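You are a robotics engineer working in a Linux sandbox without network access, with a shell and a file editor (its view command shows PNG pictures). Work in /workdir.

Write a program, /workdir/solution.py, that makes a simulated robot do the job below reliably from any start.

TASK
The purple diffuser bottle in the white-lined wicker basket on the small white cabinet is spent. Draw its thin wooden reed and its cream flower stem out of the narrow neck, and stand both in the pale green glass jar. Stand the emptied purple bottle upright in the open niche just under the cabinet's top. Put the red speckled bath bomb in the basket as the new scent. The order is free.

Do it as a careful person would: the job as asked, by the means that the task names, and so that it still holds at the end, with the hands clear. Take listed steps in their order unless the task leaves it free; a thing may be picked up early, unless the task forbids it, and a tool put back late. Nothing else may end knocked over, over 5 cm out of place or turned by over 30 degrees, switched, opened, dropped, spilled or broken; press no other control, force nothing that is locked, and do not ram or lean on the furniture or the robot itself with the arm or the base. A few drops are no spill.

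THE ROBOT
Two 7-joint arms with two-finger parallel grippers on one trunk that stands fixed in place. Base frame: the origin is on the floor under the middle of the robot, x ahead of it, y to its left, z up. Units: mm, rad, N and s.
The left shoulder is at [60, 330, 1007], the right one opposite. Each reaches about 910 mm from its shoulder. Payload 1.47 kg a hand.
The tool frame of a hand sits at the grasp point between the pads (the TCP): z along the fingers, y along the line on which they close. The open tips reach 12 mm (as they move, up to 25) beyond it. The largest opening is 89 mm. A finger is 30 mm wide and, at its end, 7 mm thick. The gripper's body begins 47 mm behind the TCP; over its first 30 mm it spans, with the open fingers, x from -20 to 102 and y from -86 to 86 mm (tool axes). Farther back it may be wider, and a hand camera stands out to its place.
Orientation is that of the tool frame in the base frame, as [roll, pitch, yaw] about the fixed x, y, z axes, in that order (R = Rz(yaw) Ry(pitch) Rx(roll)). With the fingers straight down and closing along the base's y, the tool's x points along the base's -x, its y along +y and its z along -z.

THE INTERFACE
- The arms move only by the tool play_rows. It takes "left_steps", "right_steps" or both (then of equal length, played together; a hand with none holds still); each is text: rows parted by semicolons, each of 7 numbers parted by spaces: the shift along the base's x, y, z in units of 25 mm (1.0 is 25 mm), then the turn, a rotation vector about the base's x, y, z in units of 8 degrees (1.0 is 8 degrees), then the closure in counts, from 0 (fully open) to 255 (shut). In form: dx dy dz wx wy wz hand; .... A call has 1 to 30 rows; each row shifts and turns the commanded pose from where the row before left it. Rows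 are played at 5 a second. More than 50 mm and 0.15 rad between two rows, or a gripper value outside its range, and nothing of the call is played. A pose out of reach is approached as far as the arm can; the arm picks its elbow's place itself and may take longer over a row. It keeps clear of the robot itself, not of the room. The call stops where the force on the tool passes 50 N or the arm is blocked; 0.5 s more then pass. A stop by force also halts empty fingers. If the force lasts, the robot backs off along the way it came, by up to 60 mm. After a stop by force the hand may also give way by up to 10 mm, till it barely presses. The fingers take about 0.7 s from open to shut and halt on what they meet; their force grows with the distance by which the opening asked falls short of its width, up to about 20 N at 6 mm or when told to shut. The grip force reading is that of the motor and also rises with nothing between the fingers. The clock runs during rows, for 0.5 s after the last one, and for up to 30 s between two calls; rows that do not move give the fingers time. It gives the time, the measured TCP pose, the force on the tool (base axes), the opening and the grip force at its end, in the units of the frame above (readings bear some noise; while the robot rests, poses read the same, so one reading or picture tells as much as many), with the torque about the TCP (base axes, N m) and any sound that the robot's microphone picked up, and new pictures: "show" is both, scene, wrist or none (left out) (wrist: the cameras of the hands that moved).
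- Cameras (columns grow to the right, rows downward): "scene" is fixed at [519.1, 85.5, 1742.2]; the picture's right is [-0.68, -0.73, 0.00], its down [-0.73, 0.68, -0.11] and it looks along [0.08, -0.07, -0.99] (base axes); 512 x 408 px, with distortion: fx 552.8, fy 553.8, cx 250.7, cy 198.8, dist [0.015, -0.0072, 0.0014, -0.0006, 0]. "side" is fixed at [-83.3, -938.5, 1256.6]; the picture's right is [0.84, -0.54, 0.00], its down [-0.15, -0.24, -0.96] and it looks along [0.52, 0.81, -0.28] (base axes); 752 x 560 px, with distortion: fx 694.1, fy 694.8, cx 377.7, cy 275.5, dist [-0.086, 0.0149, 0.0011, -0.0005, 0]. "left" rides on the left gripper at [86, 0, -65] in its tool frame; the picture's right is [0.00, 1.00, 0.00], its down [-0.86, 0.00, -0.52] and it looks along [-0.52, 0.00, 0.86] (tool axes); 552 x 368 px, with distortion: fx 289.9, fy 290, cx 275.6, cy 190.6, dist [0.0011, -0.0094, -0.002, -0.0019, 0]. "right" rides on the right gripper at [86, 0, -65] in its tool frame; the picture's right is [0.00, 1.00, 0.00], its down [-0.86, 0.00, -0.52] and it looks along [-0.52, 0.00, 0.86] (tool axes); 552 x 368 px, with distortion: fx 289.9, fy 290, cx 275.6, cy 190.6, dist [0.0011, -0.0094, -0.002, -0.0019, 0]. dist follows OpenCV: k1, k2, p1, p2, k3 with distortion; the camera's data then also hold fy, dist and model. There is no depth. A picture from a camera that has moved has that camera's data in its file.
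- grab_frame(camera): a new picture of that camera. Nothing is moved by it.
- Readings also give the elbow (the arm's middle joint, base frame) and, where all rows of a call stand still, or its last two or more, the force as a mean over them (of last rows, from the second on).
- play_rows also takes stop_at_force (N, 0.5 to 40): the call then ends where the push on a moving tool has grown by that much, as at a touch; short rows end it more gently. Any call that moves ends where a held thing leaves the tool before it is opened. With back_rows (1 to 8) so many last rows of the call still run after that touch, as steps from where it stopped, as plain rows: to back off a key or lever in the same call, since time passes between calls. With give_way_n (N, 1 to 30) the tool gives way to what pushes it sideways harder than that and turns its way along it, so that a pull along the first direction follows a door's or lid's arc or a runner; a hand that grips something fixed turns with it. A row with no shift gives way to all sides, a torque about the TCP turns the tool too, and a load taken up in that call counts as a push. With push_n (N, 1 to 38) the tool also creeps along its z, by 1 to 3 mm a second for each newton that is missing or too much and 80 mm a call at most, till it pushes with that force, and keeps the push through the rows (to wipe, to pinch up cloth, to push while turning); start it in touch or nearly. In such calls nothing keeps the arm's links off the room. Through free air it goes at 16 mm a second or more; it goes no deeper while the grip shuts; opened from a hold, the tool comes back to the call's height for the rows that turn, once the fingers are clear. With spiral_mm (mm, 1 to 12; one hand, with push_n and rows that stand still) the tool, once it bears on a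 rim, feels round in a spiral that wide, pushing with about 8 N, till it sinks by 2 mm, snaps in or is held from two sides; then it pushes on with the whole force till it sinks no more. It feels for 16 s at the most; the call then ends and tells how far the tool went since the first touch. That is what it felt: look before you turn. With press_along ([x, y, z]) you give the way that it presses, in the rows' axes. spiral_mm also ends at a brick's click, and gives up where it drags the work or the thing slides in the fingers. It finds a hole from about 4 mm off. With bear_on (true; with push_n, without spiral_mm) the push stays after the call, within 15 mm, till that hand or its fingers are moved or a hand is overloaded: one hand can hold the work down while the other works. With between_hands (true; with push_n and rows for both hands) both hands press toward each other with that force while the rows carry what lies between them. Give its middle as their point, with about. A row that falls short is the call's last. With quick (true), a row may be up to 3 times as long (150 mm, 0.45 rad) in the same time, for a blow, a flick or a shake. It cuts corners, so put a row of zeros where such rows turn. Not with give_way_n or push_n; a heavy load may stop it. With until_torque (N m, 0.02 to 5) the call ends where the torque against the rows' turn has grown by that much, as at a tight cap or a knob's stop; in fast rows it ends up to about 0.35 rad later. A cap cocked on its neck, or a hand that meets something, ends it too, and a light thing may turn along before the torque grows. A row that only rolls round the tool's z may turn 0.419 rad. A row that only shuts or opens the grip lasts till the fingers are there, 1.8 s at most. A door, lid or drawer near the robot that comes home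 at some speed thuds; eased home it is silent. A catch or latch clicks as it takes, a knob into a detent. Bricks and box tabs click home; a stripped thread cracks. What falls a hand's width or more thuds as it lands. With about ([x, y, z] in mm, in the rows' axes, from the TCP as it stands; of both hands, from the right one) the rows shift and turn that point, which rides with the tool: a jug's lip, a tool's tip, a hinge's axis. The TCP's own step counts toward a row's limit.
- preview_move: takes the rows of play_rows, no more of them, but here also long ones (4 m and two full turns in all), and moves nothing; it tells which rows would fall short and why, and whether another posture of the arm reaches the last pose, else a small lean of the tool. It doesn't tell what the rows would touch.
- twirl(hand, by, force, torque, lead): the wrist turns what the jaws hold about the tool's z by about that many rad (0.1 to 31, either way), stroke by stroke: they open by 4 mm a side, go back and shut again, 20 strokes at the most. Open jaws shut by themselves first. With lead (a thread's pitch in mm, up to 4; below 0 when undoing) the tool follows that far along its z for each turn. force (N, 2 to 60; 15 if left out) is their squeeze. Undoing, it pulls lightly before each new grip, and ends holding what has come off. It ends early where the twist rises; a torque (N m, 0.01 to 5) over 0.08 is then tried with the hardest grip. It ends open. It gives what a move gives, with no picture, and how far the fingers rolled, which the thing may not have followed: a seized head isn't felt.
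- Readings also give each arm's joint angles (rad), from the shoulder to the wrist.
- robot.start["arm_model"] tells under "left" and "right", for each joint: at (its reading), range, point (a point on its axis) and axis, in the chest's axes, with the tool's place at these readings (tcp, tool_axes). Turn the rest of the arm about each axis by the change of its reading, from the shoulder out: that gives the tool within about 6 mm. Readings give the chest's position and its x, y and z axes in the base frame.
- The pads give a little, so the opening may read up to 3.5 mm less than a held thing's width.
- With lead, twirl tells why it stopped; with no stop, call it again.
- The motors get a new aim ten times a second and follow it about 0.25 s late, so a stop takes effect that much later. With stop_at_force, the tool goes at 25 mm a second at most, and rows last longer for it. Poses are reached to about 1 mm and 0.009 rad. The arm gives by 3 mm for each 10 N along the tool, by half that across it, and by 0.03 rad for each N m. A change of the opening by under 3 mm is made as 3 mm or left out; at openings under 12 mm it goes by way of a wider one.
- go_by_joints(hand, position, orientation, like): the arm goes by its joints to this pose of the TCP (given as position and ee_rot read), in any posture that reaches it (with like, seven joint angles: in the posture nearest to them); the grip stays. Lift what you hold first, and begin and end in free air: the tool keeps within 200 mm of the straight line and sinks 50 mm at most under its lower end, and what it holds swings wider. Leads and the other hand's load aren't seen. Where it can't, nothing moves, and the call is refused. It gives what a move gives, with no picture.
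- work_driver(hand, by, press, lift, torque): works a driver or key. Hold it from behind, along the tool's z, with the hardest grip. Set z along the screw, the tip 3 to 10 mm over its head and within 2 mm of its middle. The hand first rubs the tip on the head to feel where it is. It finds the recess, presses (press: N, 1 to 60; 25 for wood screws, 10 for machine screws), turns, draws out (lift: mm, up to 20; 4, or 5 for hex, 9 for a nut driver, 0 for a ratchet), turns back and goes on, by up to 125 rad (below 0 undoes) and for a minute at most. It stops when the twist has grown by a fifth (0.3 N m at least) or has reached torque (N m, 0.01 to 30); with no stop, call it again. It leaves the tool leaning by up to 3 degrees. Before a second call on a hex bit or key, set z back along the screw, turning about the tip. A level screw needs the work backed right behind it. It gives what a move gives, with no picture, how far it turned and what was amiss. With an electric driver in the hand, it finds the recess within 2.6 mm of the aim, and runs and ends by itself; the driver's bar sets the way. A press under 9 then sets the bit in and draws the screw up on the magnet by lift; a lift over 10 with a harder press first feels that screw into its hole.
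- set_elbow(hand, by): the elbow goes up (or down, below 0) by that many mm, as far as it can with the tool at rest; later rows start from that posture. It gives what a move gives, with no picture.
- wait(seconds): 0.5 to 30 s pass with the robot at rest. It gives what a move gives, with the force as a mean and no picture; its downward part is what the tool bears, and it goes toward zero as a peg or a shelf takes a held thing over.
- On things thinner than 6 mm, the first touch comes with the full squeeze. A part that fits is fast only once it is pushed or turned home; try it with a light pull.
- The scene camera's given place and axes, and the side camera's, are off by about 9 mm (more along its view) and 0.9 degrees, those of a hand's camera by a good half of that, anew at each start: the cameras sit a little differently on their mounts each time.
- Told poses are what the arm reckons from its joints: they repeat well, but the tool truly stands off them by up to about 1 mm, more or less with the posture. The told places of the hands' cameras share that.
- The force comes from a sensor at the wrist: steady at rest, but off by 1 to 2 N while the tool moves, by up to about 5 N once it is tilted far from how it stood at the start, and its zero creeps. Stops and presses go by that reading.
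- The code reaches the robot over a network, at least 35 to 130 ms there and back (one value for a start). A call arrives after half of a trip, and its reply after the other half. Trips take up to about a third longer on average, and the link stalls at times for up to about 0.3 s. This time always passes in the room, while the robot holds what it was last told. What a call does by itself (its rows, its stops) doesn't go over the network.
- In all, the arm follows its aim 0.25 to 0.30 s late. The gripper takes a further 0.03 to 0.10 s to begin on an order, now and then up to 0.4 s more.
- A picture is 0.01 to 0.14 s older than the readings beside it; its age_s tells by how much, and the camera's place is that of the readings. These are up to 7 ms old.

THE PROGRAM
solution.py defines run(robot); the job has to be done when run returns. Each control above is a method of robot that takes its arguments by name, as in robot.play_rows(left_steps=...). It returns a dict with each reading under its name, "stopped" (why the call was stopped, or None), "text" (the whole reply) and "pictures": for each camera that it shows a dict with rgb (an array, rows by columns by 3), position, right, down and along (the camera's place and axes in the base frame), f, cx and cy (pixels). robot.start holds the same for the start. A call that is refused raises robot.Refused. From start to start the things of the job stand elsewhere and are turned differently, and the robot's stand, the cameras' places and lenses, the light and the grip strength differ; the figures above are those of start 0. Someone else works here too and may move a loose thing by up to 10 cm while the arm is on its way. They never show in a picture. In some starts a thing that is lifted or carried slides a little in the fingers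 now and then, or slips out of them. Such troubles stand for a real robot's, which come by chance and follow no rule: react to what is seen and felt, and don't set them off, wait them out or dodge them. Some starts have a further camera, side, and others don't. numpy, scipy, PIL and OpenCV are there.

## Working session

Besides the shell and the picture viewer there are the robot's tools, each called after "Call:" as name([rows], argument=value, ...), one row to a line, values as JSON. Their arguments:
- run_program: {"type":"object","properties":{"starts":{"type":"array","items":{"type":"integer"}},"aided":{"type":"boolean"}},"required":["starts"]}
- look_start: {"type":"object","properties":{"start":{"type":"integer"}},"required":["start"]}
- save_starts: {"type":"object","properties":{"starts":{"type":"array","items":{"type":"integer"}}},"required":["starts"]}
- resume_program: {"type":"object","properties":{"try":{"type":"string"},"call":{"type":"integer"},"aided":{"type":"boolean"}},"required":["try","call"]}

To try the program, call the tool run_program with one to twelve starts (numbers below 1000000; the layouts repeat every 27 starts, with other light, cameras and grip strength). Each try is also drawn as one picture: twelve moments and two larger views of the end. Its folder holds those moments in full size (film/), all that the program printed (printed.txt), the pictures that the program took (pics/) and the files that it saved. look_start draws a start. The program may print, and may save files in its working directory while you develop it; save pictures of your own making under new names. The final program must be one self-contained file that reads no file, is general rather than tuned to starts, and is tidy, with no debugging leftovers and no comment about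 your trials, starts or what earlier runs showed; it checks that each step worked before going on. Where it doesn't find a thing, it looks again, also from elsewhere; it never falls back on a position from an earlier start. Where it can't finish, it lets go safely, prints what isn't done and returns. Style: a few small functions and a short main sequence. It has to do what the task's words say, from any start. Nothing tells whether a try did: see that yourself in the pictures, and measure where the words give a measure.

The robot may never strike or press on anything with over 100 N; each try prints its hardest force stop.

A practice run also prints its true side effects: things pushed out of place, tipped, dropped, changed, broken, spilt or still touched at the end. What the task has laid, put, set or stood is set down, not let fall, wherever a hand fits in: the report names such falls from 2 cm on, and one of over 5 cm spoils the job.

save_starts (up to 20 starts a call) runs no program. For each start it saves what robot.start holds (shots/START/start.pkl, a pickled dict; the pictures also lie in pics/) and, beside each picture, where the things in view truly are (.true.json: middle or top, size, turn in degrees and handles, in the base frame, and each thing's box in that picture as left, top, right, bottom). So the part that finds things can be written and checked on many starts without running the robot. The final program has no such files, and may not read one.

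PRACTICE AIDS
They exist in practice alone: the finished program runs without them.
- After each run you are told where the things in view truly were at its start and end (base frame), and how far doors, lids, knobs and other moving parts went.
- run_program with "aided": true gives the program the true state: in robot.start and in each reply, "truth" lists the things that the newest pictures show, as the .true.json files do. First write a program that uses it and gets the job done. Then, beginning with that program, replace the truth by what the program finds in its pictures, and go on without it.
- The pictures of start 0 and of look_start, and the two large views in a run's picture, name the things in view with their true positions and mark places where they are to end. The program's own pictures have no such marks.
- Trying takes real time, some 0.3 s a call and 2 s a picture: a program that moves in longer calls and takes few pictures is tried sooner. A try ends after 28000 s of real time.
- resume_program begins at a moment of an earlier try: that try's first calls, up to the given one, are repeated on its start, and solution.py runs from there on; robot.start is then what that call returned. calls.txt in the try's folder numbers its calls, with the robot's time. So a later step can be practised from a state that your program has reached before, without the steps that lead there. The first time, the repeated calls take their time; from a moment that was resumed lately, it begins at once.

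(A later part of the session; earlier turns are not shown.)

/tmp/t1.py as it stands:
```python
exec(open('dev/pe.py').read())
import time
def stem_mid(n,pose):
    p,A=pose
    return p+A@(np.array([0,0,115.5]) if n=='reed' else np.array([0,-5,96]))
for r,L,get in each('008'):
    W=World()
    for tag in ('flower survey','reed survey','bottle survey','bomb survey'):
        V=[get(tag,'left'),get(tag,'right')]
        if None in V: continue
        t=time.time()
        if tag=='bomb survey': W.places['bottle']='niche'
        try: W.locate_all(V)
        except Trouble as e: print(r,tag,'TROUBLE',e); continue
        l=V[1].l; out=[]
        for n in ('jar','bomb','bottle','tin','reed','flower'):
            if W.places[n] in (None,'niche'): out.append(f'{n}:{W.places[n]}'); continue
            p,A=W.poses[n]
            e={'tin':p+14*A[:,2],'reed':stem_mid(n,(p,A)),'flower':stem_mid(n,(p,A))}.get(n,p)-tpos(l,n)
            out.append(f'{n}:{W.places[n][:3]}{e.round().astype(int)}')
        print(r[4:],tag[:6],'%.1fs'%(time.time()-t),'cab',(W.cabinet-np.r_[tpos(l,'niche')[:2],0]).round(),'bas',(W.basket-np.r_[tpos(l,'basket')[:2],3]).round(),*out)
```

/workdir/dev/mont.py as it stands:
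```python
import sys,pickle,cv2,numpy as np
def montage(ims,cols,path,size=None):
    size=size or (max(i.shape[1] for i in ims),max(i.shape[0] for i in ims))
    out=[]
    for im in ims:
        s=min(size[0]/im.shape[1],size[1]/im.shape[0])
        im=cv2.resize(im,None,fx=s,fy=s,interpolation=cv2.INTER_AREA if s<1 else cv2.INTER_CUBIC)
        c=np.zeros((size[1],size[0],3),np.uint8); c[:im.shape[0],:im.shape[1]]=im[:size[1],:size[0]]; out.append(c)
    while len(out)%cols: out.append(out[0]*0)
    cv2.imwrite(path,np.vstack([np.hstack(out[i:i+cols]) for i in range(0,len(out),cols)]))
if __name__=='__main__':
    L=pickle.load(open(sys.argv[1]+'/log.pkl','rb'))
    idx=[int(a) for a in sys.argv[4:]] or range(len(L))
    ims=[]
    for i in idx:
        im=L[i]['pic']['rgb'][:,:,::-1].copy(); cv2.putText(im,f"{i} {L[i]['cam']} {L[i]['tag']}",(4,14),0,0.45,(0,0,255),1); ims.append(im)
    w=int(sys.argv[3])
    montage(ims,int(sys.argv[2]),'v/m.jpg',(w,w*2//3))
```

```bash
cd /workdir; cat dev/c_see.py; cat dev/z_debug.py
```

```text
# ---------------------------------------------------------------- pictures

def blur(image, sigma):
    return cv2.GaussianBlur(image, (0, 0), sigma)


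def ramp(values, low, high):
    return np.clip((values - low) / (high - low), 0, 1)


def thin(image, low, high):
    """A map of the narrow lines that stand out above their surroundings."""
    ridges = cv2.morphologyEx(blur(image, .8), cv2.MORPH_TOPHAT, cv2.getStructuringElement(cv2.MORPH_ELLIPSE, (13, 13)))
    return blur(ramp(ridges, low, high), 1.5)


def colour_cast(rgb):
    """The tint of the picture's white and grey parts."""
    pixels = rgb[::3, ::3].reshape(-1, 3)
    pixels = pixels[(pixels.min(1) > 80) & (pixels.max(1) < 235)]
    tints, cast = pixels / pixels.mean(1, keepdims=True), np.array([.98, 1, 1.02])
    for radius in (.12, .07, .05):
        alike = np.linalg.norm(tints - cast, axis=1) < radius
        cast = np.median(tints[alike], 0) if alike.any() else cast
    return cast.astype(np.float32)


class View:
    """A picture of a hand's camera, as maps of the colours sought."""

    def __init__(self, picture, correction):
        self.axes = np.column_stack([picture['right'], picture['down'], picture['along']])
        self.place = picture['position'] + self.axes @ correction
        self.lens = np.array([[picture['f'], 0, picture['cx']], [0, picture.get('fy', picture['f']), picture['cy']], [0, 0, 1]])
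        grid = cv2.initUndistortRectifyMap(self.lens, np.array(picture.get('dist', np.zeros(5))), None, self.lens,
                                           picture['rgb'].shape[1::-1], cv2.CV_32FC1)
        rgb = blur(cv2.remap(picture['rgb'].astype(np.float32), *grid, cv2.INTER_LINEAR, borderMode=cv2.BORDER_REPLICATE), .6)
        cast = colour_cast(rgb)
        self.rgb = np.minimum(rgb / cast, 255 / cast.max())
        grey = self.rgb.mean(2)
        r, g, b = np.moveaxis(self.rgb / (grey[..., None] + 25), 2, 0)
        lit = ramp(grey / np.percentile(grey, 80), .3, .42)
        self.light, self.blue = np.log(grey + 25), np.log(self.rgb[..., 2] + 25)
        self.cyan, self.yellow = (g + b) / 2 - r, np.minimum(r, g + .05) - b
        self.straw = thin(self.yellow, .02, .07)
        self.colour = {'bomb': blur(ramp(r - g - abs(g - b), .03, .12), 1),
                       'bottle': ramp(np.minimum(b - g, 3 * (r - g) + .05), .06, .16),
                       'jar': ramp(blur(np.minimum(g - r + .015, g - b), 1), .02, .05) * lit}

    def project(self, points):
        q = (points - self.place) @ self.axes @ self.lens.T
        return q[..., :2] / np.maximum(q[..., 2:], 1)

    def sample(self, image, pixels):
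        return cv2.remap(image, pixels.astype(np.float32), None, cv2.INTER_LINEAR, borderMode=cv2.BORDER_REPLICATE)

    def inside(self, pixels):
        return ((pixels > 2) & (pixels < np.array(self.light.shape[::-1]) - 3)).all(-1)

    def across(self, image, starts, ends, side, count):
        """An image's values left of, on and right of many sets of lines, and whether those lie in the picture."""
        a, b = self.project(starts), self.project(ends)
        normal = unit(b - a + 1e-6)[..., None, ::-1] * [side, -side]
        pixels = np.linspace(a, b, 2 * count + 1, axis=-2)[..., 1::2, :]
        values = [self.sample(image, (pixels + k * normal).reshape(len(a), -1, 2)) for k in (1, 0, -1)]
        return (*values, self.inside(pixels).reshape(len(a), -1))

    def erase(self, points):
        """Takes what lies within some points out of the map of stems."""
        hull = cv2.convexHull(self.project(points).round().astype(np.int32))
        cv2.polylines(cv2.fillConvexPoly(self.straw, hull, 0), [hull], True, 0, 9)

    # Each of the following fits is told for many guesses at once, and is about 1 at best.

    def body_fit(self, name, p, axes):
        """How well a body's colour fills its outline and ends there."""
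        image, ways = self.colour[name], slant(np.arange(0, 360, 10), 90)[:, :2]
        pixels = self.project(riding(BODY[name], p, axes)).astype(np.float32)
        edge = np.take_along_axis(pixels, (ways.astype(np.float32) @ pixels.swapaxes(1, 2)).argmax(2)[..., None], 1)
        middle = edge.mean(1, keepdims=True)
        step = sum(self.sample(image, edge - d * ways) - self.sample(image, edge + d * ways) for d in (1, 2.5, 4)) / 3
        filling = sum(self.sample(image, middle + t * (edge - middle)) for t in (.4, .75)) / 2
        return ((.6 * step + .4 * filling) * self.inside(edge)).mean(1)

    def edge_fit(self, image, edges, p, axes, contrast, sides=(1.5, 3, 6)):
        """How clearly an image is higher on the left of some edges than on their right."""
        starts, ends = riding(edges[:, 0], p, axes), riding(edges[:, 1], p, axes)
        samples = [self.across(image, starts, ends, side, 12) for side in sides]
        return np.mean([(np.tanh((left - right) / contrast) * seen).mean(1) for left, _, right, seen in samples], 0)

    def line_fit(self, p, axes, start, end):
        """How clearly a stretch of a stem shows. A stem seen end on counts for little."""
        line = riding(np.outer([start, end], UP), p, axes)
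        left, on, right, seen = self.across(self.straw, line[:, :1], line[:, 1:], 7, 30)
        breadth = np.linalg.norm(np.cross(axes[..., 2], unit(line[:, 0] - self.place)), axis=1)
        return (np.maximum(on - np.maximum(left, right), 0) * seen).mean(1) * ramp(breadth, .1, .45)

    def petal_fit(self, p, axes):
        """How clearly the sixteen petals of the flower show. Seen edge on, they tell nothing."""
        angles = np.arange(64) * 360 / 64
        ring = riding(HEAD_MIDDLE + 27 * slant(0, angles), p, axes)
        wave = self.sample(self.blue, self.project(ring)) * np.exp(16j * np.radians(angles))
        facing = abs((unit(ring.mean(1) - self.place) * axes[..., 1]).sum(1))
        return np.tanh((abs(wave.reshape(-1, 4, 16).mean(2)).mean(1) + wave.mean(1).real) / .1) * ramp(facing, .3, .55)


# ---------------------------------------------------------------- finding things

def floor_poses(x):
    """Poses on the floor, from rows of x, y and yaw."""
    return x * [1, 1, 0], turn(UP, x[..., 2])


def camera_correction(shots):
    """How far a hand's camera sits off its told place, in its own axes, from the open fingers in (picture, pose) pairs."""
    views, y = [(View(picture, np.zeros(3)), pose) for picture, pose in shots], FULL_OPEN / 2
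    edges = np.array([[[15, y + 7, 1], [15, y + 7, 9]], [[15, y + 6, 12], [15, y + 1, 12]],
                      [[11, y, 12], [-11, y, 12]], [[-15, y, 8], [-15, y, -16]]])
    edges = np.vstack([edges, edges[:, ::-1] * [1, -1, 1]])

    def score(x):
        return -sum(view.edge_fit(view.light, edges, p - x @ view.axes.T, axes, .6, (1, 2, 4, 8)) for view, (p, axes) in views)
    return search(score, [-14, -14, -24], [14, 14, 24], 3000, 9)[0]


def find_body(name, views, middle, within):
    """Where an upright body stands, within some distances of a place, and how well it fits there."""
    def score(x):
        return np.mean([view.body_fit(name, x, UPRIGHT) for view in views], 0)
    return search(score, middle - np.array(within), middle + np.array(within), int(200 + within[0] * within[1] / 30), 7)


def find_cabinet(views, middle):
    """The cabinet's x, y and yaw, from the edges of its top, its left side and the slit under its niche."""
    edges = np.array([[[102, -180, 782], [102, -20, 782]], [[-100, -194, 779], [100, -194, 779]],
                      [[-105, 170, 782], [-105, -170, 782]], [[-105, 187, 760], [-105, 187, 570]],
                      [[-103, -150, 560], [-103, 120, 560]], [[-97, 120, 560], [-97, -150, 560]]])

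    def score(x):
        return np.mean([view.edge_fit(view.light, edges, *floor_poses(x), .15) for view in views], 0)
    return search(score, middle - [90, 150, 15], middle + [90, 150, 15], 5000, 8)


def basket_sides(half_x, half_y, z):
    corners = np.array([[half_x, -half_y, z], [half_x, half_y, z], [-half_x, half_y, z], [-half_x, -half_y, z]])
    following = np.roll(corners, -1, 0)
    return np.stack([.88 * corners + .12 * following, .12 * corners + .88 * following], 1)


def find_basket(views, middle, within):
    """The basket's x, y and yaw, from its white rim and the band of wicker below."""
    def fit(view, poses):
        eye = (view.place - level(middle, 0)) @ turn(UP, middle[2])
        facing = np.array([eye[0] > 110, eye[1] > 125, eye[0] < -110, eye[1] < -125])
        rim = np.where(facing[:, None, None], basket_sides(80, 95, 869)[:, ::-1], basket_sides(87, 102, 869))
        wicker = np.vstack([basket_sides(83, 98, 829)[facing, ::-1], basket_sides(77, 91, 784)[facing]])
        band = view.edge_fit(view.yellow, wicker, *poses, .12) * facing.sum() / 3 if facing.any() else 0
        return view.edge_fit(view.light, rim, *poses, .1) + band

    def score(x):
        return np.mean([fit(view, floor_poses(x)) for view in views], 0)
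    return search(score, middle - within, middle + within, int(400 + within[0] * within[1] / 2), 8)


def find_tin(views, basket):
    """The pose of the tin that stands on edge in the basket, from the rings of dots on its lid."""
    circle, weights = slant(np.arange(0, 360, 15), 90), {3: -1, 16: .7, 24: -.7, 35: .8, 39: .8, 48: -.6}
    inside = box(basket, [-78, -93, 0], [78, 93, 1000])

    def poses(x):
        return x * [1, 1, 0] + 829 * UP, aim(x[..., 2], 0)

    def fit(view, p, axes):
        facing = (unit(p - view.place) * axes[..., 2]).sum(1) > .25
        return facing * sum(weight * view.sample(view.cyan, view.project(riding(radius * circle, p, axes))).mean(1)
                            for radius, weight in weights.items())

    def score(x):
        excess = np.maximum(inside(riding(rings((42, 0), (42, 28))[::5], *poses(x))).max(1), 0)
        return np.max([fit(view, *poses(x)) for view in views], 0) - .01 * excess
    x, best = search(score, [basket[0] - 70, basket[1] - 85, -30], [basket[0] + 70, basket[1] + 85, 130], 10000, 8)
    return poses(x), best


def find_stem(name, views, vessel, base):
    """The pose of a stem that leans in the bottle or in the jar, and how well it fits."""
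    floor, mouth, mouth_r, floor_r, least, most = {'bottle': (6, 106, 9.5, 19, 0, 19), 'jar': (4, 74, 27, 26, 24, 39)}[vessel]

    def poses(x):
        azimuth, lean, slack, aside, spin = x.T
        axes = turn(slant(azimuth + 90, 90), lean) @ turn(UP, spin)
        rest = base + mouth * UP + (mouth_r - slack[..., None]) * slant(azimuth + aside, 90)
        return rest - (mouth - floor) / axes[..., 2:, 2] * axes[..., 2], axes

    def fit(pose):
        if name == 'reed':
            shaft, tip = (np.array([view.line_fit(*pose, *part) for view in views]) for part in ((110, 196), (196, 228)))
            return (.3 * shaft + .7 * np.sqrt(shaft * tip)).mean(0)
        petals = np.array([view.petal_fit(*pose) for view in views])
        petals = petals.max(0) + .4 * petals.min(0)
        shaft = np.mean([view.line_fit(*pose, *((35, 122) if vessel == 'jar' else (90, 150))) for view in views], 0)
        return .25 * petals + .75 * shaft if vessel == 'jar' else petals * (.5 + .5 * shaft)

    def score(x):
        pose = poses(x)
        return fit(pose) - .03 * np.maximum(np.hypot(*(pose[0] - base)[:, :2].T) - floor_r, 0)
    x = search(score, [-180, least, 0, -60, -180], [180, most, 7, 60, 180], 4000 if name == 'reed' else 15000)[0]
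    within = np.array([180 / (1 + x[1]), 3, 3, 20, 180])
    x, best = max((search(score, x - k * within, x + k * within, 3000, 8) for k in (1, .15)), key=lambda found: found[1])
    return poses(x), best


def find_held(hand, views, before=None):
    """Corrects where a thing sits in the fingers, between which it can shift and turn. A stem is told from what lies
    behind it by a view from before it came."""
    name, (p, axes) = hand.thing, hand.pose
    if before:
        views[0].straw = np.maximum(thin(views[0].yellow - before.yellow, .025, .07), thin(views[0].light - before.light, .06, .16))

    def holds(x):
        spin = turn(np.array([0, 1, 0]), x[..., 1])
        return spin @ hand.hold[0] + x * [1, 0, 1], spin @ hand.hold[1]

    def fit(view, pose):
        if name == 'reed':
            ends = [view.line_fit(*pose, *a) - view.line_fit(*pose, *b) for a, b in (((0, 20), (-22, -2)), ((215, 231), (233, 253)))]
            return .6 * view.line_fit(*pose, 0, 170) + .2 * sum(ends)
        if name == 'flower':
            end = view.line_fit(*pose, 0, 20) - view.line_fit(*pose, -22, -2)
            return .55 * view.line_fit(*pose, 0, 122) + .2 * end + .25 * view.petal_fit(*pose)
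        return view.body_fit(name, *pose)

    def score(x):
        place, frame = holds(x)
        pose = p + place @ axes.T, axes @ frame
        return np.mean([fit(view, pose) for view in views], 0) - .001 * np.hypot(x[:, 0], x[:, 2]) - .001 * abs(x[:, 1])
    x, best = search(score, [-25, -25, -25], [25, 25, 25], 3000, 9)
    if best < .25:
        raise Trouble(f'the {name} is not to be seen in the {hand.name} hand')
    hand.hold = holds(x)


class World:
    """What has been found: the cabinet and the basket, the poses of the things, and in or on what each of them is."""

    def __init__(self):
        self.cabinet = self.basket = None
        self.poses, self.places = {}, dict.fromkeys(['tin', 'jar', *GOAL])

    def __getitem__(self, name):
        if not self.places[name]:
            raise Trouble(f'the {name} was not found')
        return self.poses[name][0]

    def note(self, name, place, pose):
        """A thing that has no place keeps its last pose, as an obstacle."""
        self.places[name] = place
        if place:
            self.poses[name] = pose

    def take(self, name):
        self.places[name] = None
        return self.poses.pop(name)

    def locate_body(self, name, views):
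        """Seeks a body on the cabinet's top and in the basket."""
        rise = BOMB_R if name == 'bomb' else 0
        middle, within = ([700, 0, 0], [260, 350, 0]) if self.cabinet is None else (self.cabinet, [110, 200, 0])
        p, _ = find_body(name, views, level(middle, TOP_Z + rise + 2), within)
        in_basket = name == 'bottle' if self.basket is None else box(self.basket, [-80, -95, 0], [80, 95, 1000])(p) < 0
        p, fit = find_body(name, views, level(p, (BASKET_FLOOR_Z if in_basket else TOP_Z) + rise), [12, 12, 0])
        self.note(name, None if fit < .25 else 'basket' if in_basket else 'top', (p, UPRIGHT))

    def confirm(self, name, views):
        """Finds a body anew, and tells by how little it is off. The stems in it go with it."""
        was = self[name]
        self.locate_body(name, views)
        shift = self[name] - was
        for stem in STEM_LENGTH:
            if self.places[stem] == name:
                self.poses[stem] = shifted(self.poses[stem], shift)
        if np.linalg.norm(shift) > 15:
            raise Trouble(f'the {name} has been moved')
        return shift

    def locate_stem(self, name, views):
        """Seeks a stem in the bottle, and then in the jar."""
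        if self.places['bottle'] in ('basket', 'top') and self.places[name] != 'jar':
            pose, fit = find_stem(name, views, 'bottle', self['bottle'])
            if fit > {'reed': .15, 'flower': .28}[name]:
                return self.note(name, 'bottle', pose)
        for view in views:
            view.erase(riding(basket_sides(95, 110, 835)[:, 0], *floor_poses(self.basket)))
        pose, fit = find_stem(name, views, 'jar', self['jar'])
        self.note(name, 'jar' if fit > .2 else None, pose)

    def locate_basket(self, views):
        """Seeks the basket and the tin in it."""
        basket, fit = find_basket(views, level(self['bottle'], 0) if self.basket is None else self.basket, np.array([110, 110, 25]))
        if fit < .5:
            raise Trouble('the basket was not found')
        self.basket = basket
        pose, fit = find_tin(views, basket)
        if fit > .12:
            self.note('tin', 'basket', pose)

    def confirm_basket(self, views):
        here, anywhere = (find_basket(views, self.basket, np.array(within))[1] for within in ([10, 10, 4], [110, 110, 25]))
        if here < .75 * anywhere:
            raise Trouble('the basket has been moved')

    def locate_all(self, views, held):
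        for name in ('jar', 'bomb', 'bottle'):
            if name not in held and self.places[name] != GOAL.get(name, ''):
                self.locate_body(name, views)
        if self.cabinet is None:
            cabinet, fit = find_cabinet(views, level(self['jar'] + self['bomb'] + 2 * self['bottle'], 0) / 4)
            if fit < .25:
                raise Trouble('the cabinet was not found')
            self.cabinet = cabinet
        self.locate_basket(views)
        if 'reed' not in held:
            self.locate_stem('reed', views)
        if self.places['reed'] == 'jar':
            for view in views:
                view.erase(riding(BODY['reed'][4:], *self.poses['reed']))
        if 'flower' not in held:
            self.locate_stem('flower', views)


# ================================================================ DEBUG (not part of the final program)
import pickle, builtins, traceback, time, sys
np.set_printoptions(precision=0, suppress=True, linewidth=250)
_out = open('trace.txt', 'w')
class G: stage = 'start'; t = 0; hands = {}; seen = {}; log = []; world = None; moves = []
def print(*a, **k): builtins.print(f't{G.t:.0f}', *a, file=_out, flush=True)
def _truth(rep):
    G.t = rep.get('clock') or G.t
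    for t in rep.get('truth') or []:
        n = t['name'].split()[-1]
        if n == 'jar' and 'centre' not in t and G.seen.get(n, {}).get('tilt'): continue
        if n not in ('niche', 'basket', 'jar', 'bomb', 'bottle', 'tin', 'reed', 'flower'): continue
        c = np.array(t.get('centre', t.get('top')), float)
        if 'centre' not in t: c[2] = {'jar': 820, 'basket': 826}.get(n, c[2])
        old, rel = G.seen.get(n), {}
        for k, h in G.hands.items():
            if h.thing == n: rel[k] = h.pose[1].T @ (c - h.pose[0])
        G.seen[n] = dict(t, c=c, rel=rel)
        if old is None: continue
        both = [k for k in rel if k in old['rel']]
        if both and min(np.linalg.norm(rel[k] - old['rel'][k]) for k in both) < 2.5:
            for k in both: rel[k] = old['rel'][k]
        elif both: print(f"!! {G.stage}: {n} slid", *[f'{old["rel"][k]}->{rel[k]}' for k in both], 'at', c, 'tilt', t.get('tilt'))
        elif np.linalg.norm(old['c'] - c) < 2.5: G.seen[n]['c'] = old['c']
        elif not rel: print(f"{'!!' if n not in STEM_LENGTH else ' m'} {G.stage}: {n} {old['c']}->{c} yaw {t.get('yaw')} tilt {t.get('tilt')}")
def _mid(n, pose):
    p, A = pose
    return p + A @ {'reed': 115.5 * UP, 'flower': np.array([0, -5, 96]), 'bottle': 54 * UP, 'bomb': -0 * UP, 'jar': 38 * UP, 'tin': 14 * UP}[n]
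def _err(n, pose): return (_mid(n, pose) - G.seen[n]['c']).round().astype(int) if n in G.seen else _mid(n, pose).round().astype(int)
_call = Hand.call
def call(self, control, **a):
    G.hands[self.name] = self
    def wrapped(**a):
        try: r = control(**a)
        except self.robot.Refused: print('!! refused', self.name, np.round(100 * self.read('joint angles')), self.pose[0], '->', np.round(100 * np.array(a.get('like', 0))), np.array(a.get('position', 0))); raise
        self.reading = r; _truth(r); q = self.read('joint angles')
        G.moves.append(dict(hand=self.name, t=G.t, stage=G.stage, q=q, pose=self.pose, w=self.width, f=self.read('wrist_force'), args=a))
        if 'like' in a and (abs(q - a['like']).max() > .4 or np.linalg.norm(self.pose[0] - a['position']) > 4):
            print('!! swing off', self.name, np.round(100 * (q - a['like'])), self.pose[0] - a['position'])
        if np.linalg.norm(self.read('wrist_force')) > 8: print('!! force', G.stage, self.name, self.read('wrist_force'))
        for line in r['text'].split('\n'):
            if line and not line.startswith(('left_', 'right_', 'clock', 'chest', 'truth')) and 'joints allow' not in line and 'as much as was asked' not in line: print('   TEXT', G.stage, line[:170])
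        return r
    return _call(self, wrapped, **a)
Hand.call = call
def picture(self):
    pictures = []
    while len(pictures) < 3 and all((p['pictures'][self.name]['rgb'].min(2) > 240).mean() > .1 for p in pictures):
        pictures.append(self.robot.grab_frame(camera=self.name))
    r = min(pictures, key=lambda p: p['pictures'][self.name]['rgb'].mean()); _truth(r)
    G.log.append(dict(tag=G.stage, caller=[f.name for f in traceback.extract_stack()[-4:-1]], cam=self.name, pic=r['pictures'][self.name], truth=r.get('truth'), t=G.t, tries=len(pictures),
                      hands={k: (h.pose, h.thing, h.hold, h.width, h.correction) for k, h in G.hands.items()}))
    return r['pictures'][self.name]
Hand.picture = picture
def _wrap(name, after):
    f = globals()[name]
    def g(*a, **k):
        r = f(*a, **k); after(r, *a); return r
    globals()[name] = g
_wrap('find_body', lambda r, n, v, m, w: w[0] < 50 and print(f'   #{len(G.log)-1} body', n, _err(n, (r[0], UPRIGHT)), f'{r[1]:.2f}'))
_wrap('find_stem', lambda r, n, v, ves, b: print(f'   #{len(G.log)-1} stem', n, ves, _err(n, r[0]), f'{r[1]:.2f} az {bearing(r[0][1][:, 2]):.0f}'))
_wrap('find_tin', lambda r, *a: print('   tin', _err('tin', r[0]), f'{r[1]:.2f} yaw {bearing(r[0][1][:, 2]) - 90:.0f}'))
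_wrap('find_basket', lambda r, *a: print('   basket', r[0] - (G.seen['basket']['c'] * [1, 1, 0] if 'basket' in G.seen else 0), f'{r[1]:.2f}'))
_wrap('find_cabinet', lambda r, *a: print('   cabinet', r[0], r[0] - (G.seen['niche']['c'] * [1, 1, 0] if 'niche' in G.seen else 0), f'{r[1]:.2f}'))
_wrap('camera_correction', lambda r, *a: print('   correction', r))
_wrap('plan_bomb', lambda r, h, s, w, *a: G.stage.endswith('bomb') and print('   plan', h.name, w, np.array([x[2] for x in r])))
_wrap('plan_leanings', lambda r, *a: print('   leanings', (r[0][:4, 0] % 360), r[1][:4]))
_held = find_held
def find_held(hand, views, before=None):
    was = _err(hand.thing, hand.held()); _held(hand, views, before)
    print(f'   #{len(G.log)-1} held', hand.thing, was, '->', _err(hand.thing, hand.held()), f'tilt {np.degrees(np.arccos(min(1, hand.held()[1][2, 2]))):.0f}/', G.seen.get(hand.thing, {}).get('tilt'))
_take, _let, _plan = Hand.take, Hand.let_go, Hand.plan
def take(self, name, pose):
    try: _take(self, name, pose)
    finally: print('   take', self.name, name, 'w', self.width, _err(name, pose))
def let_go(self, width):
    print('   let go', self.name, self.thing, 'foot', self.held()[0], _err(self.thing, self.held()), 'F', self.read('wrist_force')); _let(self, width)
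def plan(self, path, shapes):
    r = _plan(self, path, shapes)
    if r is None: print('   no way', self.name, G.stage, path[0][0])
    return r
Hand.take, Hand.let_go, Hand.plan = take, let_go, plan
_tta = Hand.travel_to_any
def tta(self, options, shapes):
    q = self.read('joint angles'); i = _tta(self, options, shapes); L = abs(self.read('joint angles') - q).max()
    if L > (2.2 if self.thing else 3.3) or i: print('   route', self.name, self.thing, G.stage, f'option {i} L {L:.1f}')
    return i
Hand.travel_to_any = tta
_attempt = attempt
def attempt(step, left, right, world, *more):
    G.stage = step.__name__.replace('stem', more[0] if more else ''); G.hands = {'left': left, 'right': right}; G.world = world
    def noisy(*a):
        try: step(*a)
        except Trouble as e: print('!! TROUBLE', G.stage, e); raise
    if step not in (set_aside, transfer): print('--', G.stage)
    if step is back_off:
        try: noisy(left, right, world)
        except Trouble: pass
    else: _attempt(noisy, left, right, world, *more)
def _stage(fn):
    f = globals()[fn]
    def g(left, right, world, name):
        G.stage = fn.split('_')[0] + '_' + name; print('--', G.stage); return f(left, right, world, name)
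    globals()[fn] = g
for _n in ('fetch_stem', 'put_stem', 'fetch_bottle', 'put_bottle', 'fetch_bomb', 'put_bomb'): _stage(_n)
_run = run
def run(robot):
    _truth(robot.start)
    try: _run(robot)
    except Exception: print('!! FAIL', traceback.format_exc()[-900:])
    finally:
        pickle.dump(G.log, open('log.pkl', 'wb')); pickle.dump(dict(moves=G.moves, start=robot.start), open('moves.pkl', 'wb'))
```

```bash
cd /workdir; sed -n '/-- fetch_bottle/,/t300/p' runs/011_start258/trace.txt | cut -c1-200 | head -70; echo; grep -E '!!|plan|let go|route|way|done' runs/011_start286/trace.txt | cut -c1-170
```

```text
t120 -- fetch_bottle
t129    #20 body bottle [0 0 0] 0.71
t133    take left bottle w 33.5 [0 0 0]
t136 -- put_bottle
t150    #21 held bottle [1 0 0] -> [ 0  0 -1] tilt 3/ 0
t154    take right bottle w 43.6 [-2  0  0]
t154    let go left bottle foot [ 501.   -2. 1020.] [-2  0  0] F [-0. -0. -1.]
t178 !! put_bottle: bottle slid [19. -1. -3.]->[16.  0. -2.] at [415. 107. 755.] tilt 21
t178 !! refused right [  24.   82.   86.  220. -221.  112.  268.] [407. 109. 741.] -> [  76.  101.   33.  208. -238.  131.  287.] [424.  81. 638.]
t180    TEXT put_bottle right hand out of reach, approached as far as the arm can: row 6 (row 6: the arm would meet the robot's body; short by 17.0 mm and 0.105 rad)
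t180 !! TROUBLE put_bottle the right hand did not arrive: it fell short
t180 the right hand did not arrive: it fell short
t180 -- back_off
t196  m back_off: reed [513. -16. 883.]->[516. -15. 883.] yaw 21.0 tilt 34
t196  m back_off: flower [499. -66. 865.]->[502. -70. 865.] yaw -74.0 tilt 34
t198  m back_off: reed [516. -15. 883.]->[520. -14. 883.] yaw 20.0 tilt 33
t198  m back_off: flower [502. -70. 865.]->[508. -75. 865.] yaw -81.0 tilt 34
t198 !! refused right [ -19.  -51.   63.  266. -141.   -4.  180.] [445. -95. 979.] -> [ -39.  -77.   41.  253. -177.  -56.  198.] [ 429. -128. 1123.]
t200 !! refused right [  58.  -79.  -20.  274. -113.   10.  112.] [ 429. -127. 1123.] -> [ -60. -104.   20.  239. -215. -109.  218.] [ 326. -191. 1185.]
t203 !! refused right [  97. -140.  -18.  274.  -76.   90.   66.] [ 325. -192. 1186.] -> [ -58.  -78.   47.  245. -187.  -72.  197.] [ 430. -149. 1120.]
t206 -- survey
t207    #23 body jar [ 1 -1  0] 0.30
t207    #23 body bomb [0 0 1] 0.48
t207    basket [-1. -3.  3.] 0.85
t207    tin [-1 -2  0] 0.27 yaw -10
t207    #23 stem reed jar [-12  -8  10] 0.41 az 146
t207    #23 stem flower jar [43 12 10] 0.23 az -34
t207 -- put_bottle
t226 !! refused right [  47.   80.   58.  232. -227.  140.  231.] [430.  22. 714.] -> [  32.  123.   70.  212. -265.  157.  258.] [424.  81. 638.]
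t227    TEXT put_bottle right hand out of reach, approached as far as the arm can: row 3 (row 3: the arm would meet the robot's body; short by 13.0 mm and 0.07 rad)
t227 !! TROUBLE put_bottle the right hand did not arrive: it fell short
t227 the right hand did not arrive: it fell short
t227 -- back_off
t227 !! refused right [  50.   99.   55.  219. -244.  143.  256.] [425.  60. 664.] -> [  56.   85.   76.  248. -218.  163.  265.] [309.  35. 714.]
t238    TEXT back_off right hand out of reach, approached as far as the arm can: row 1 (row 1: the arm would meet the robot's body; short by 17.0 mm and 0.0 rad)
t238 !! TROUBLE back_off the right hand did not arrive: it fell short
t238 -- survey
t253 !! refused right [  92.  -62.   30.  248. -113.  122.  137.] [ 348.  -73. 1143.] -> [ 112. -121.   -2.  247.  -73.  108.   80.] [ 290. -149. 1260.]
t257    #25 body jar [ 1 -2  0] 0.30
t257    #25 body bomb [0 0 1] 0.48
t257    basket [-1. -3.  3.] 0.84
t257    tin [-1 -2  0] 0.27 yaw -9
t257    #25 stem reed jar [-12  -7  10] 0.41 az 147
t257    #25 stem flower jar [49 24  9] 0.25 az 55
t257 -- put_bottle
t275 !! refused right [  53.   77.   54.  231. -230.  144.  234.] [438.  39. 736.] -> [  34.  122.   69.  212. -263.  155.  260.] [424.  81. 638.]
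t277    TEXT put_bottle right hand out of reach, approached as far as the arm can: row 5 (row 5: the arm would meet the robot's body; short by 10.0 mm and 0.052 rad)
t277 !! TROUBLE put_bottle the right hand did not arrive: it fell short
t277 the right hand did not arrive: it fell short
t277 -- back_off
t294  m back_off: flower [508. -75. 865.]->[512. -79. 867.] yaw -75.0 tilt 34
t295  m back_off: flower [512. -79. 867.]->[524. -81. 866.] yaw -57.0 tilt 34
t296    route right bottle back_off option 0 L 2.2
t296 -- survey
t296    #27 body jar [ 1 -2  0] 0.30
t296    #27 body bomb [0 0 1] 0.47
t296    basket [-1. -3.  3.] 0.83
t296    tin [-1 -2  0] 0.25 yaw -9
t296    #27 stem reed jar [-6 -9 11] 0.37 az 124
t296    #27 stem flower jar [27 32 10] 0.27 az 54
t296 -- put_bottle
t296    no way right put_bottle [424.  81. 638.]
t296 !! TROUBLE put_bottle the right arm finds no way
t296 the right arm finds no way
t296 -- back_off
t296 -- survey
t296    #29 body jar [ 1 -1  0] 0.29
t296    #29 body bomb [0 0 1] 0.48
t296    basket [-0. -3.  3.] 0.84
t296    tin [-1 -2  0] 0.26 yaw -10

t40 !! put_flower: jar [750. -13. 820.]->[756. -10. 820.] yaw -85.0 tilt None
t42 !! put_flower: jar [756. -10. 820.]->[762.  -8. 820.] yaw -86.0 tilt None
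t42    let go left flower foot [774.  -5. 792.] [-7 -1  7] F [-1.  0.  1.]
t84    let go left reed foot [776. -17. 791.] [-2  3  4] F [-1.  0.  1.]
t108    no way right put_bottle [ 413.  -87. 1107.]
t110    route right None put_bottle option 1 L 0.4
t121    let go left bottle foot [ 499.    1. 1023.] [-1  0  2] F [-1.  0. -1.]
t133 !! put_bottle: bottle slid [14. -1. -3.]->[15.  1. -1.] at [524.  59. 846.] tilt 53
t141    route right bottle put_bottle option 0 L 5.3
t147    let go right bottle foot [750.  37. 563.] [-1  1  3] F [-0.  0.  0.]
t165    plan right 70 [12. 12.  5.  5.]
t183    plan right 66 [-5. -5. -5. -7.]
t183    plan left 66 [ 2. -1. -2. -3.]
t208    let go right bomb foot [ 472.    1. 1076.] [ 1  4 -1] F [ 0.  0. -1.]
t220 !! put_bomb: bomb slid [ 0.  3. 11.]->[-3.  1. 11.] at [ 688.   -4. 1074.] tilt 119
t229    let go left bomb foot [817.  95. 819.] [-2 -5  3] F [-0.  0.  0.]
t230 !! put_bomb: bomb [819. 100. 816.]->[818. 115. 815.] yaw 179.0 tilt 125
t242 All done.
```

```bash
cd /workdir; cat dev/fake.py; cat dev/t1.py; for s in 130 142 182 215 224 309 326 362; do echo == $s; grep -E '!!|plan|route|way|done' runs/011_start$s/trace.txt | cut -c1-150; done
```

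```text
"""kinematic dry run: python3 dev/fake.py 0 1 2 ..."""
import sys,time,pickle,json,glob
for p in ('a_geom','b_rig','c_see','d_jobs'): exec(compile(open(f'dev/{p}.py').read(),p,'exec'))
np.set_printoptions(precision=1, suppress=True, linewidth=200)
def truth(s):
    T={}
    for f in glob.glob(f'shots/{s}/pics/*.true.json'):
        d=json.load(open(f)); d=d if isinstance(d,list) else d.get('things',d)
        for t in d: T[t['name'].split()[-1]]=t
    return T
Arm.pose=lambda self,q: tuple(x[0] for x in self.chain(q[None])[:2])
class Fake:
    class Refused(Exception): pass
    def __init__(s,k,seed):
        s.start=pickle.load(open(f'shots/{k%27}/start.pkl','rb')); s.rng=np.random.default_rng(seed)
        T=truth(k%27); c=lambda n: np.array(T[n].get('centre',T[n].get('top')))
        w=s.w=World(); w.cabinet=np.r_[c('niche')[:2],0]; b=c('bottle')-54*UP; w.basket=np.r_[b[:2]+[-40,40],3]
        w.note('jar','top',(level(c('jar'),TOP_Z),UPRIGHT)); w.note('bomb','top',(c('bomb')+UP,UPRIGHT)); w.note('bottle','basket',(b,UPRIGHT))
        w.note('tin','basket',(level(w.basket,829)+[-10,15,0]-14*slant(78,90),aim(78,0)))
        w.note('reed','bottle',(b+[4,-6,6],UPRIGHT)); w.note('flower','bottle',(b+[-4,-6,6],turn(UP,-20.)))
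        s.arm={h:Arm(s.start,h) for h in SHOULDER}; s.q={h:np.array(s.start[h+'_joint angles']) for h in SHOULDER}
        s.width={h:88.8 for h in SHOULDER}; s.held={h:None for h in SHOULDER}; s.t=0; s.calls=0; s.pics=0; s.notes=[]; s.worst={}
        s.start=dict(s.start,**s.reply())
    def reply(s,stopped=None):
        r=dict(stopped=stopped,text='',clock=s.t)
        for h in SHOULDER:
            p,A=s.arm[h].pose(s.q[h]); r.update({h+'_position':p,h+'_ee_rot':Rot.from_matrix(A).as_euler('xyz'),h+'_grip_width':s.width[h],h+'_joint angles':s.q[h].copy()})
        return r
    def low(s,key,v):
        key=(s.stage,)+key
        s.worst[key]=min(s.worst.get(key,999),float(v))
    def check(s,h):
        p,A,J,links=[x[0] for x in s.arm[h].chain(s.q[h][None])]; cloud=riding(hand_cloud(s.width[h]),p,A)
        load=riding(riding(BODY[s.held[h][0]],*s.held[h][1]),p,A) if s.held[h] else None
        names=['room','cabinet','basket',*s.w.poses]
        for n in names:
            sh=obstacles(s.w,*[m for m in names if m!=n])
            if n!=s.target: s.low((h[0]+'hand',n),gap(cloud,sh))
            s.low((h[0]+'arm',n),gap(links,sh)-LINK_R)
            if load is not None and (s.held[h][0],n) not in (('reed','jar'),('flower','jar'),('reed','bottle'),('flower','bottle'),('bomb','cabinet'),('bottle','basket'),('bomb','basket'),('bottle','cabinet'),('flower','reed'),('reed','flower'),('reed','cabinet'),('flower','cabinet')): s.low(('load',n),gap(load,sh))
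        o='left' if h=='right' else 'right'; po,Ao,_,lo=[x[0] for x in s.arm[o].chain(s.q[o][None])]
        s.low(('hands',''),cKDTree(riding(hand_cloud(s.width[o]),po,Ao)).query(cloud)[0].min()+5)
        s.low(('arms',''),np.linalg.norm(links[:,None]-lo,axis=2).min()-2*LINK_R); s.low((h[0]+'arm','trunk'),gap(links,TRUNK)-LINK_R)
        s.low((h[0]+'limit',''),100*np.minimum(s.q[h]-s.arm[h].low,s.arm[h].high-s.q[h]).min()); s.low((h[0]+'sing',''),300*np.linalg.svd(J,compute_uv=False)[-1])
    def play_rows(s,left_steps=None,right_steps=None,stop_at_force=None):
        h='left' if left_steps else 'right'; rows=np.array([r.split() for r in (left_steps or right_steps).split(';')],float)
        assert len(rows)<=30 and np.linalg.norm(rows[:,:3],axis=1).max()*25<=50 and np.radians(np.linalg.norm(rows[:,3:6],axis=1).max()*8)<=.15
        s.calls+=1; s.t+=.6+.2*len(rows); pose=s.arm[h].pose(s.q[h])
        for r in rows:
            new=(pose[0]+25*r[:3],Rot.from_rotvec(8*r[3:6],degrees=True).as_matrix()@pose[1])
            for x in trace([pose,new],10,.05)[1:]:
                for _ in range(3): q,e=s.arm[h].step(s.q[h][None],x); s.q[h]=q[0]
            s.low((h[0]+'track',''),8-e[0]); pose=new; s.fingers(h,88.8*(1-r[6]/255)); s.check(h)
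            if stop_at_force and s.held[h]:
                n,hold=s.held[h]; p,A=s.arm[h].pose(s.q[h]); z=(p+A@hold[0])[2]
                if z<{'bomb':816,'bottle':560}.get(n,786): return s.reply('touch')
        return s.reply()
    def fingers(s,h,asked):
        p,A=s.arm[h].pose(s.q[h]); o='left' if h=='right' else 'right'
        if asked<1 and not s.held[h]:
            n=s.target
            if s.held[o]: po,Ao=s.arm[o].pose(s.q[o]); pose=(po+Ao@s.held[o][1][0],Ao@s.held[o][1][1])
            else: pose=s.w.take(n)
            s.held[h]=(n,(A.T@(pose[0]-p),A.T@pose[1])); s.width[h]={'reed':2.8,'flower':9.,'bomb':59.,'bottle':43. if h=='right' else 33.}[n]
        elif asked>=1:
            s.width[h]=asked
            if s.held[h]:
                n,hold=s.held[h]; s.held[h]=None; pose=(p+A@hold[0],A@hold[1])
                if s.held[o]: return
                if n in STEM_LENGTH:
                    az=bearing(pose[1][:,2]); d=s.rng.uniform(-20,20); j=s.w['jar']; pose=(j+turn(UP,d)@(pose[0]-j),turn(UP,d)@pose[1]); az+=d; pose=(pose[0]-8*slant(az,90),turn(slant(az+90,90),6.)@pose[1]); s.notes.append(f'{n} az {az%360:.0f}')
                    if n=='flower':
                        az=s.rng.uniform(-180,180); s.w.note('reed','bottle',(s.w['bottle']+6*UP-19*slant(az,90),turn(slant(az+90,90),15.5))); s.notes.append(f'(reed leans {az:.0f})')
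                if n=='bomb': s.notes.append(f'bomb drop {pose[0][2]-816:.0f} by {h}')
                s.w.note(n,GOAL[n],pose)
    def go_by_joints(s,hand,position,orientation,like):
        q=np.array(like)[None]; pose=(np.array(position),Rot.from_euler('xyz',orientation).as_matrix())
        for _ in range(8): q,e=s.arm[hand].step(q,pose)
        if e[0]>2: raise s.Refused('no ik')
        q0=s.q[hand]; s.swung=getattr(s,'swung',0)+abs(q[0]-q0).max(); s.calls+=1; s.t+=1.6
        for t in np.linspace(0,1,int(abs(q[0]-q0).max()/.15)+2)[1:]:
            s.q[hand]=q0+t*(q[0]-q0); st=s.stage; s.stage=st+'~'; s.check(hand); s.stage=st
        return s.reply()
F=None
def _pic(self): F.pics+=1
Hand.picture=Hand.look=_pic
camera_correction=lambda shots: np.zeros(3)
find_held=lambda *a: None
find_body=lambda n,v,m,w: (F.w[n],1)
def _loc(self,name,views): self.note(name,F.w.places[name],F.w.poses.get(name))
World.locate_body=World.locate_stem=_loc
def _all(self,views,held):
    self.cabinet,self.basket=F.w.cabinet,F.w.basket
    for n in self.places: _loc(self,n,views)
World.locate_all=_all
if 'confirm_basket' in vars(World): World.confirm_basket=lambda self,views: np.zeros(3)
_attempt=attempt
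def attempt(step,left,right,world,*more):
    F.stage=step.__name__.replace('stem',more[0] if more else '')
    if more: F.target=more[0]
    elif step is survey: F.target=None
    _attempt(step,left,right,world,*more)
def _stage(fn):
    f = globals()[fn]
    def g(left, right, world, name):
        F.stage = fn.split('_')[0] + '_' + name; return f(left, right, world, name)
    globals()[fn] = g
for _n in ('fetch_stem', 'put_stem', 'fetch_bottle', 'put_bottle', 'fetch_bomb', 'put_bomb'): _stage(_n)
_pb=plan_bomb
def plan_bomb(hand,shapes,width,*a):
    r=_pb(hand,shapes,width,*a)
    if F.stage.endswith('bomb'): F.notes.append(f'{"pick" if width>69 else "place"}{hand.name[0]} {r[0][2]:.0f}')
    return r
_pl=plan_leanings
def plan_leanings(hand,world):
    x,m=_pl(hand,world); F.notes.append('{'+' '.join(f'{a[0]%360:.0f}:{b:.0f}' for a,b in zip(x[:3],m))+'}'); return x,m
_tta=Hand.travel_to_any
def tta(self,options,shapes):
    q=self.read('joint angles'); i=_tta(self,options,shapes); L=abs(self.read('joint angles')-q).max()
    if L>(2.4 if self.thing else 3.3): F.notes.append(f'[{F.stage} {self.name[0]}{"*" if self.thing else ""} L{L:.1f}]')
    return i
Hand.travel_to_any=tta
import builtins
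def print(*a): F.notes.append('!!'+F.stage+': '+' '.join(map(str,a)) if a[0]!='All done.' else 'OK')
import os
_plan=Hand.plan
def plan(self,pp,shapes):
    goal,*then=pp; r=_plan(self,pp,shapes); sh=shapes+self.other.shapes()+TRUNK; path=trace([goal,*then],25,.1)
    if r is not None:
        c=self.arm.comfort(r[-1:],path,sh)[0]; L=abs(np.diff(r,axis=0)).max(1).sum()
        if c<.4: F.notes.append(f'[{F.stage} {self.name[0]} c{c:.1f}]')
    elif not os.environ.get('DIAG'): F.notes.append('x'+F.stage)
    else:
        now=self.read('joint angles'); ends=self.arm.postures(now,path,sh); P=builtins.print
        P('FAIL',F.stage,self.name,self.pose[0],now,'goal',goal[0],Rot.from_matrix(goal[1]@aim(0,0).T).as_euler('ZYX',degrees=True),'ends',len(ends),'stretch',[int(stretch(self.name,*x)) for x in (goal,*then)])
        for e in ends[:3]:
            p,A,_,links=self.arm.chain(between([now,e],.1)); cl=self.cloud()
            P('   ',e,self.arm.comfort(e[None],path,sh),'hand',clearance(cl,p,A,sh).round()[::3],'links',(gap(links,sh)-LINK_R).min().round(),'own',(np.linalg.norm(riding(cl[::20],p,A)[:,:,None]-links[:,None,:7],axis=-1).min()-LINK_R).round())
        if not len(ends):
            q,left=self.arm.solve(RANDOM.uniform(self.arm.low,self.arm.high,(500,7)),goal,30); q=q[left<1]; P('   ik',len(q))
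            if len(q):
                for n in range(1,len(path)+1):
                    c=self.arm.comfort(q,path[:n],sh)
                    if c.max()<=.25 or n==len(path): break
                    b=c.argmax()
                qq=q[c.argmax()][None]
                for x in path[:n]: qq,left=self.arm.solve(qq,x,2)
                _,_,J,links=self.arm.chain(qq); P('   at',n,len(path),c.max(),qq[0],left,'sv',np.linalg.svd(J,compute_uv=False)[0,-1].round(3),'gap',np.round([gap(links,x)[0]-LINK_R for x in (shapes,self.other.shapes(),TRUNK)]))
    return r
Hand.plan=plan
LIM={'hands':7,'arms':10,'llimit':6,'rlimit':6,'lsing':8,'rsing':8,'ltrack':5,'rtrack':5}
for k in map(int,sys.argv[1:]):
    RANDOM=np.random.default_rng(k); F=Fake(k,k); F.target=None; t=time.time(); run(F)
    builtins.print(k,F.w.cabinet[:2].astype(int),f'{time.time()-t:.0f}s t{F.t:.0f} c{F.calls} p{F.pics} rad{F.swung:.0f}',*list(dict.fromkeys(F.notes)),sep=' | ')
    bad=[f'{a}:{b}-{c}={v:.0f}' for (a,b,c),v in F.worst.items() if v<LIM.get(b,3) and not (a.endswith('~') and b.endswith('sing')) and (a,c)!=('fetch_flower','reed')]
    builtins.print('     ',*bad,flush=True)
import sys,pickle
for p in ('a_geom','b_rig','c_see','d_jobs'): exec(compile(open(f'dev/{p}.py').read(),p,'exec'))
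sys.path.insert(0,'dev')
from mont import montage
np.set_printoptions(precision=1, suppress=True, linewidth=200)
def draw(im,view,pts,col=(0,0,255),k=1,r=12):
    for u,v in view.project(np.reshape(pts,(-1,3))): cv2.circle(im,(int((u+.5)*k*16-8),int((v+.5)*k*16-8)),r,col,-1,cv2.LINE_AA,4)
def img(view,k=1): return cv2.resize(np.clip(view.rgb,0,255).astype(np.uint8)[:,:,::-1],None,fx=k,fy=k,interpolation=cv2.INTER_CUBIC)
def crop(im,c,h,w,k):
    im=cv2.copyMakeBorder(im,h*k,h*k,w*k,w*k,0); u,v=(int(c[0]*k)+w*k,int(c[1]*k)+h*k); return im[max(v-h*k,0):v+h*k,max(u-w*k,0):u+w*k]
def T(l): return {t['name'].split()[-1]:t for t in l['truth'] or []}
def V(l,L):
    c=L[-1]['hands'][l['cam']][4]
    return View(l['pic'],c)
== 130
t32    no way left put_flower [ 582.   32. 1067.]
t42 !! put_flower: flower slid [-32.   0.  57.]->[-33.  -2.  60.] at [ 610.    9. 1279.] tilt 30
t47    route left flower put_flower option 0 L 2.6
t161    route right bottle put_bottle option 0 L 2.5
t197    plan right 70 [ 5.  3. -1. -6.]
t212    plan right 66 [ -9.  -9.  -9. -13.]
t212    plan left 66 [ 2. -0. -3. -5.]
t230 !! refused right [  -8.   22.   44.  192. -128.  -22.  110.] [ 631.    4. 1092.] -> [ -10.  -10.   32.  208. -174.  -76.  142.] [ 467.   -5. 1143
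t250 !! put_bomb: tin [675. 196. 829.]->[674. 192. 830.] yaw -12.0 tilt 5
t254 !! put_bomb: bomb [693. 236. 816.]->[692. 233. 816.] yaw -163.0 tilt 75
t265 All done.
== 142
t122 !! swing off right [  4.  -2.  10.   3.  48.  -1. -37.] [-1.  0.  0.]
t139 !! put_bottle: bottle slid [16. -2. -3.]->[15.  1. -3.] at [ 459.  -37. 1096.] tilt 1
t143 !! put_bottle: bottle slid [15.  1. -3.]->[15.  0. -6.] at [479.  17. 676.] tilt 0
t181    plan right 70 [-1. -2. -3. -3.]
t201    plan right 66 [6. 4. 4. 4.]
t209 !! refused right [ 218.  -47. -152.  117.  -63.  128. -146.] [ 659. -243. 1314.] -> [ 165.    3. -120.   97.  -22.  136. -146.] [ 548. -137. 1444
t212 !! put_bomb: bomb slid [-2. -0.  3.]->[-3.  0. -1.] at [ 549. -139. 1444.] tilt 34
t212 !! refused right [ 219.  -11. -152.   98.  -48.  139. -136.] [ 549. -136. 1443.] -> [ 115.   52.  -89.   76.   17.  145. -147.] [ 593.   22. 1286
t224 !! put_bomb: bomb [699.  22. 818.]->[694.  24. 815.] yaw 171.0 tilt 0
t236 All done.
== 182
t34 !! put_flower: flower slid [-30.  -1.  62.]->[-30.   4.  62.] at [ 695.  -62. 1008.] tilt 1
t36 !! put_flower: flower slid [-30.   4.  62.]->[-30.  -2.  62.] at [696. -59. 980.] tilt 0
t85 !! put_reed: jar [698. -48. 820.]->[695. -49. 820.] yaw -96.0 tilt None
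t173    plan right 70 [ 5.  1. -1. -3.]
t192    plan right 66 [ 1. -2. -2. -4.]
t192    plan left 66 [6. 5. 4. 3.]
t233 !! put_bomb: bomb [750.  67. 816.]->[750.  58. 815.] yaw -136.0 tilt 126
t244 All done.
== 215
t28 !! put_flower: flower slid [-30.  -1.  62.]->[-34.  -1.  62.] at [ 819.  114. 1024.] tilt 3
t124    route right None put_bottle option 0 L 3.7
t168    plan right 70 [-1. -2. -3. -3.]
t196    route right None fetch_bomb option 0 L 3.5
t202    plan right 66 [-3. -4. -5. -5.]
t202    plan left 66 [6. 5. 2. 1.]
t222 !! put_bomb: bomb slid [-1.  0.  6.]->[0. 0. 3.] at [ 700.   -3. 1085.] tilt 11
t248 !! put_bomb: bomb [811. 111. 817.]->[814. 109. 816.] yaw 18.0 tilt 75
t260 All done.
== 224
t36 !! put_flower: flower slid [-31.  -1.  61.]->[-38.  -1.  62.] at [ 713.  -23. 1045.] tilt 10
t41 !! put_flower: flower slid [-38.  -1.  62.]->[-44.  -1.  62.] at [ 755. -165.  969.] tilt 2
t124 !! TROUBLE fetch_bottle the bottle slipped out of the left hand
t125 !! back_off: bottle [784.  76. 843.]->[775.  75. 841.] yaw -21.0 tilt 0
t146 !! swing off right [  3.  -2.  10.   2.  47.  -1. -37.] [ 0.  0. -0.]
t169 !! put_bottle: bottle slid [17. -2. -2.]->[16.  1. -1.] at [583. -17. 654.] tilt 1
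t205    plan right 70 [14. 14. 13. 13.]
t223    plan right 66 [-2. -2. -4. -4.]
t223    plan left 66 [ 6.  6.  5. -3.]
t262 !! put_bomb: bomb [762.  64. 817.]->[759.  50. 816.] yaw -156.0 tilt 117
t273 All done.
== 309
t176    plan right 70 [6. 5. 3. 1.]
t193    plan right 66 [-2. -2. -3. -4.]
t193    plan left 66 [7. 7. 6. 3.]
t232 !! put_bomb: bomb [752.  83. 817.]->[763.  58. 816.] yaw -45.0 tilt 75
t234 !! put_bomb: bomb [763.  58. 816.]->[762.  61. 816.] yaw -40.0 tilt 75
t243 All done.
== 326
t115    no way right put_bottle [ 413.  -87. 1107.]
t118    route right None put_bottle option 1 L 0.9
t136 !! put_bottle: bottle slid [15.  0. -3.]->[16.  1. -1.] at [517.  65. 935.] tilt 43
t144    route right bottle put_bottle option 0 L 5.1
t151 !! put_bottle: bottle slid [16.  1. -1.]->[14.  1. -3.] at [748.  34. 614.] tilt 0
t171    plan right 70 [ 3.  2.  1. -5.]
t195    plan right 66 [-3. -4. -4. -4.]
t195    plan left 66 [ 4.  2. -2. -2.]
t240 !! put_bomb: bomb [813.  79. 816.]->[811.  88. 815.] yaw 153.0 tilt 126
t250 All done.
== 362
t151 !! put_bottle: bottle slid [16. -3. -4.]->[15. -1. -4.] at [ 497.    2. 1074.] tilt 1
t186 !! swing off right [-35.  11.  19.   5.  53. -19. -38.] [-0.  1.  0.]
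t193    plan right 70 [ 5. -5. -5. -6.]
t212    plan right 66 [ 6.  2. -0. -3.]
t240 !! put_bomb: bomb [695. -21. 817.]->[693. -25. 815.] yaw 84.0 tilt 0
t259 All done.
```

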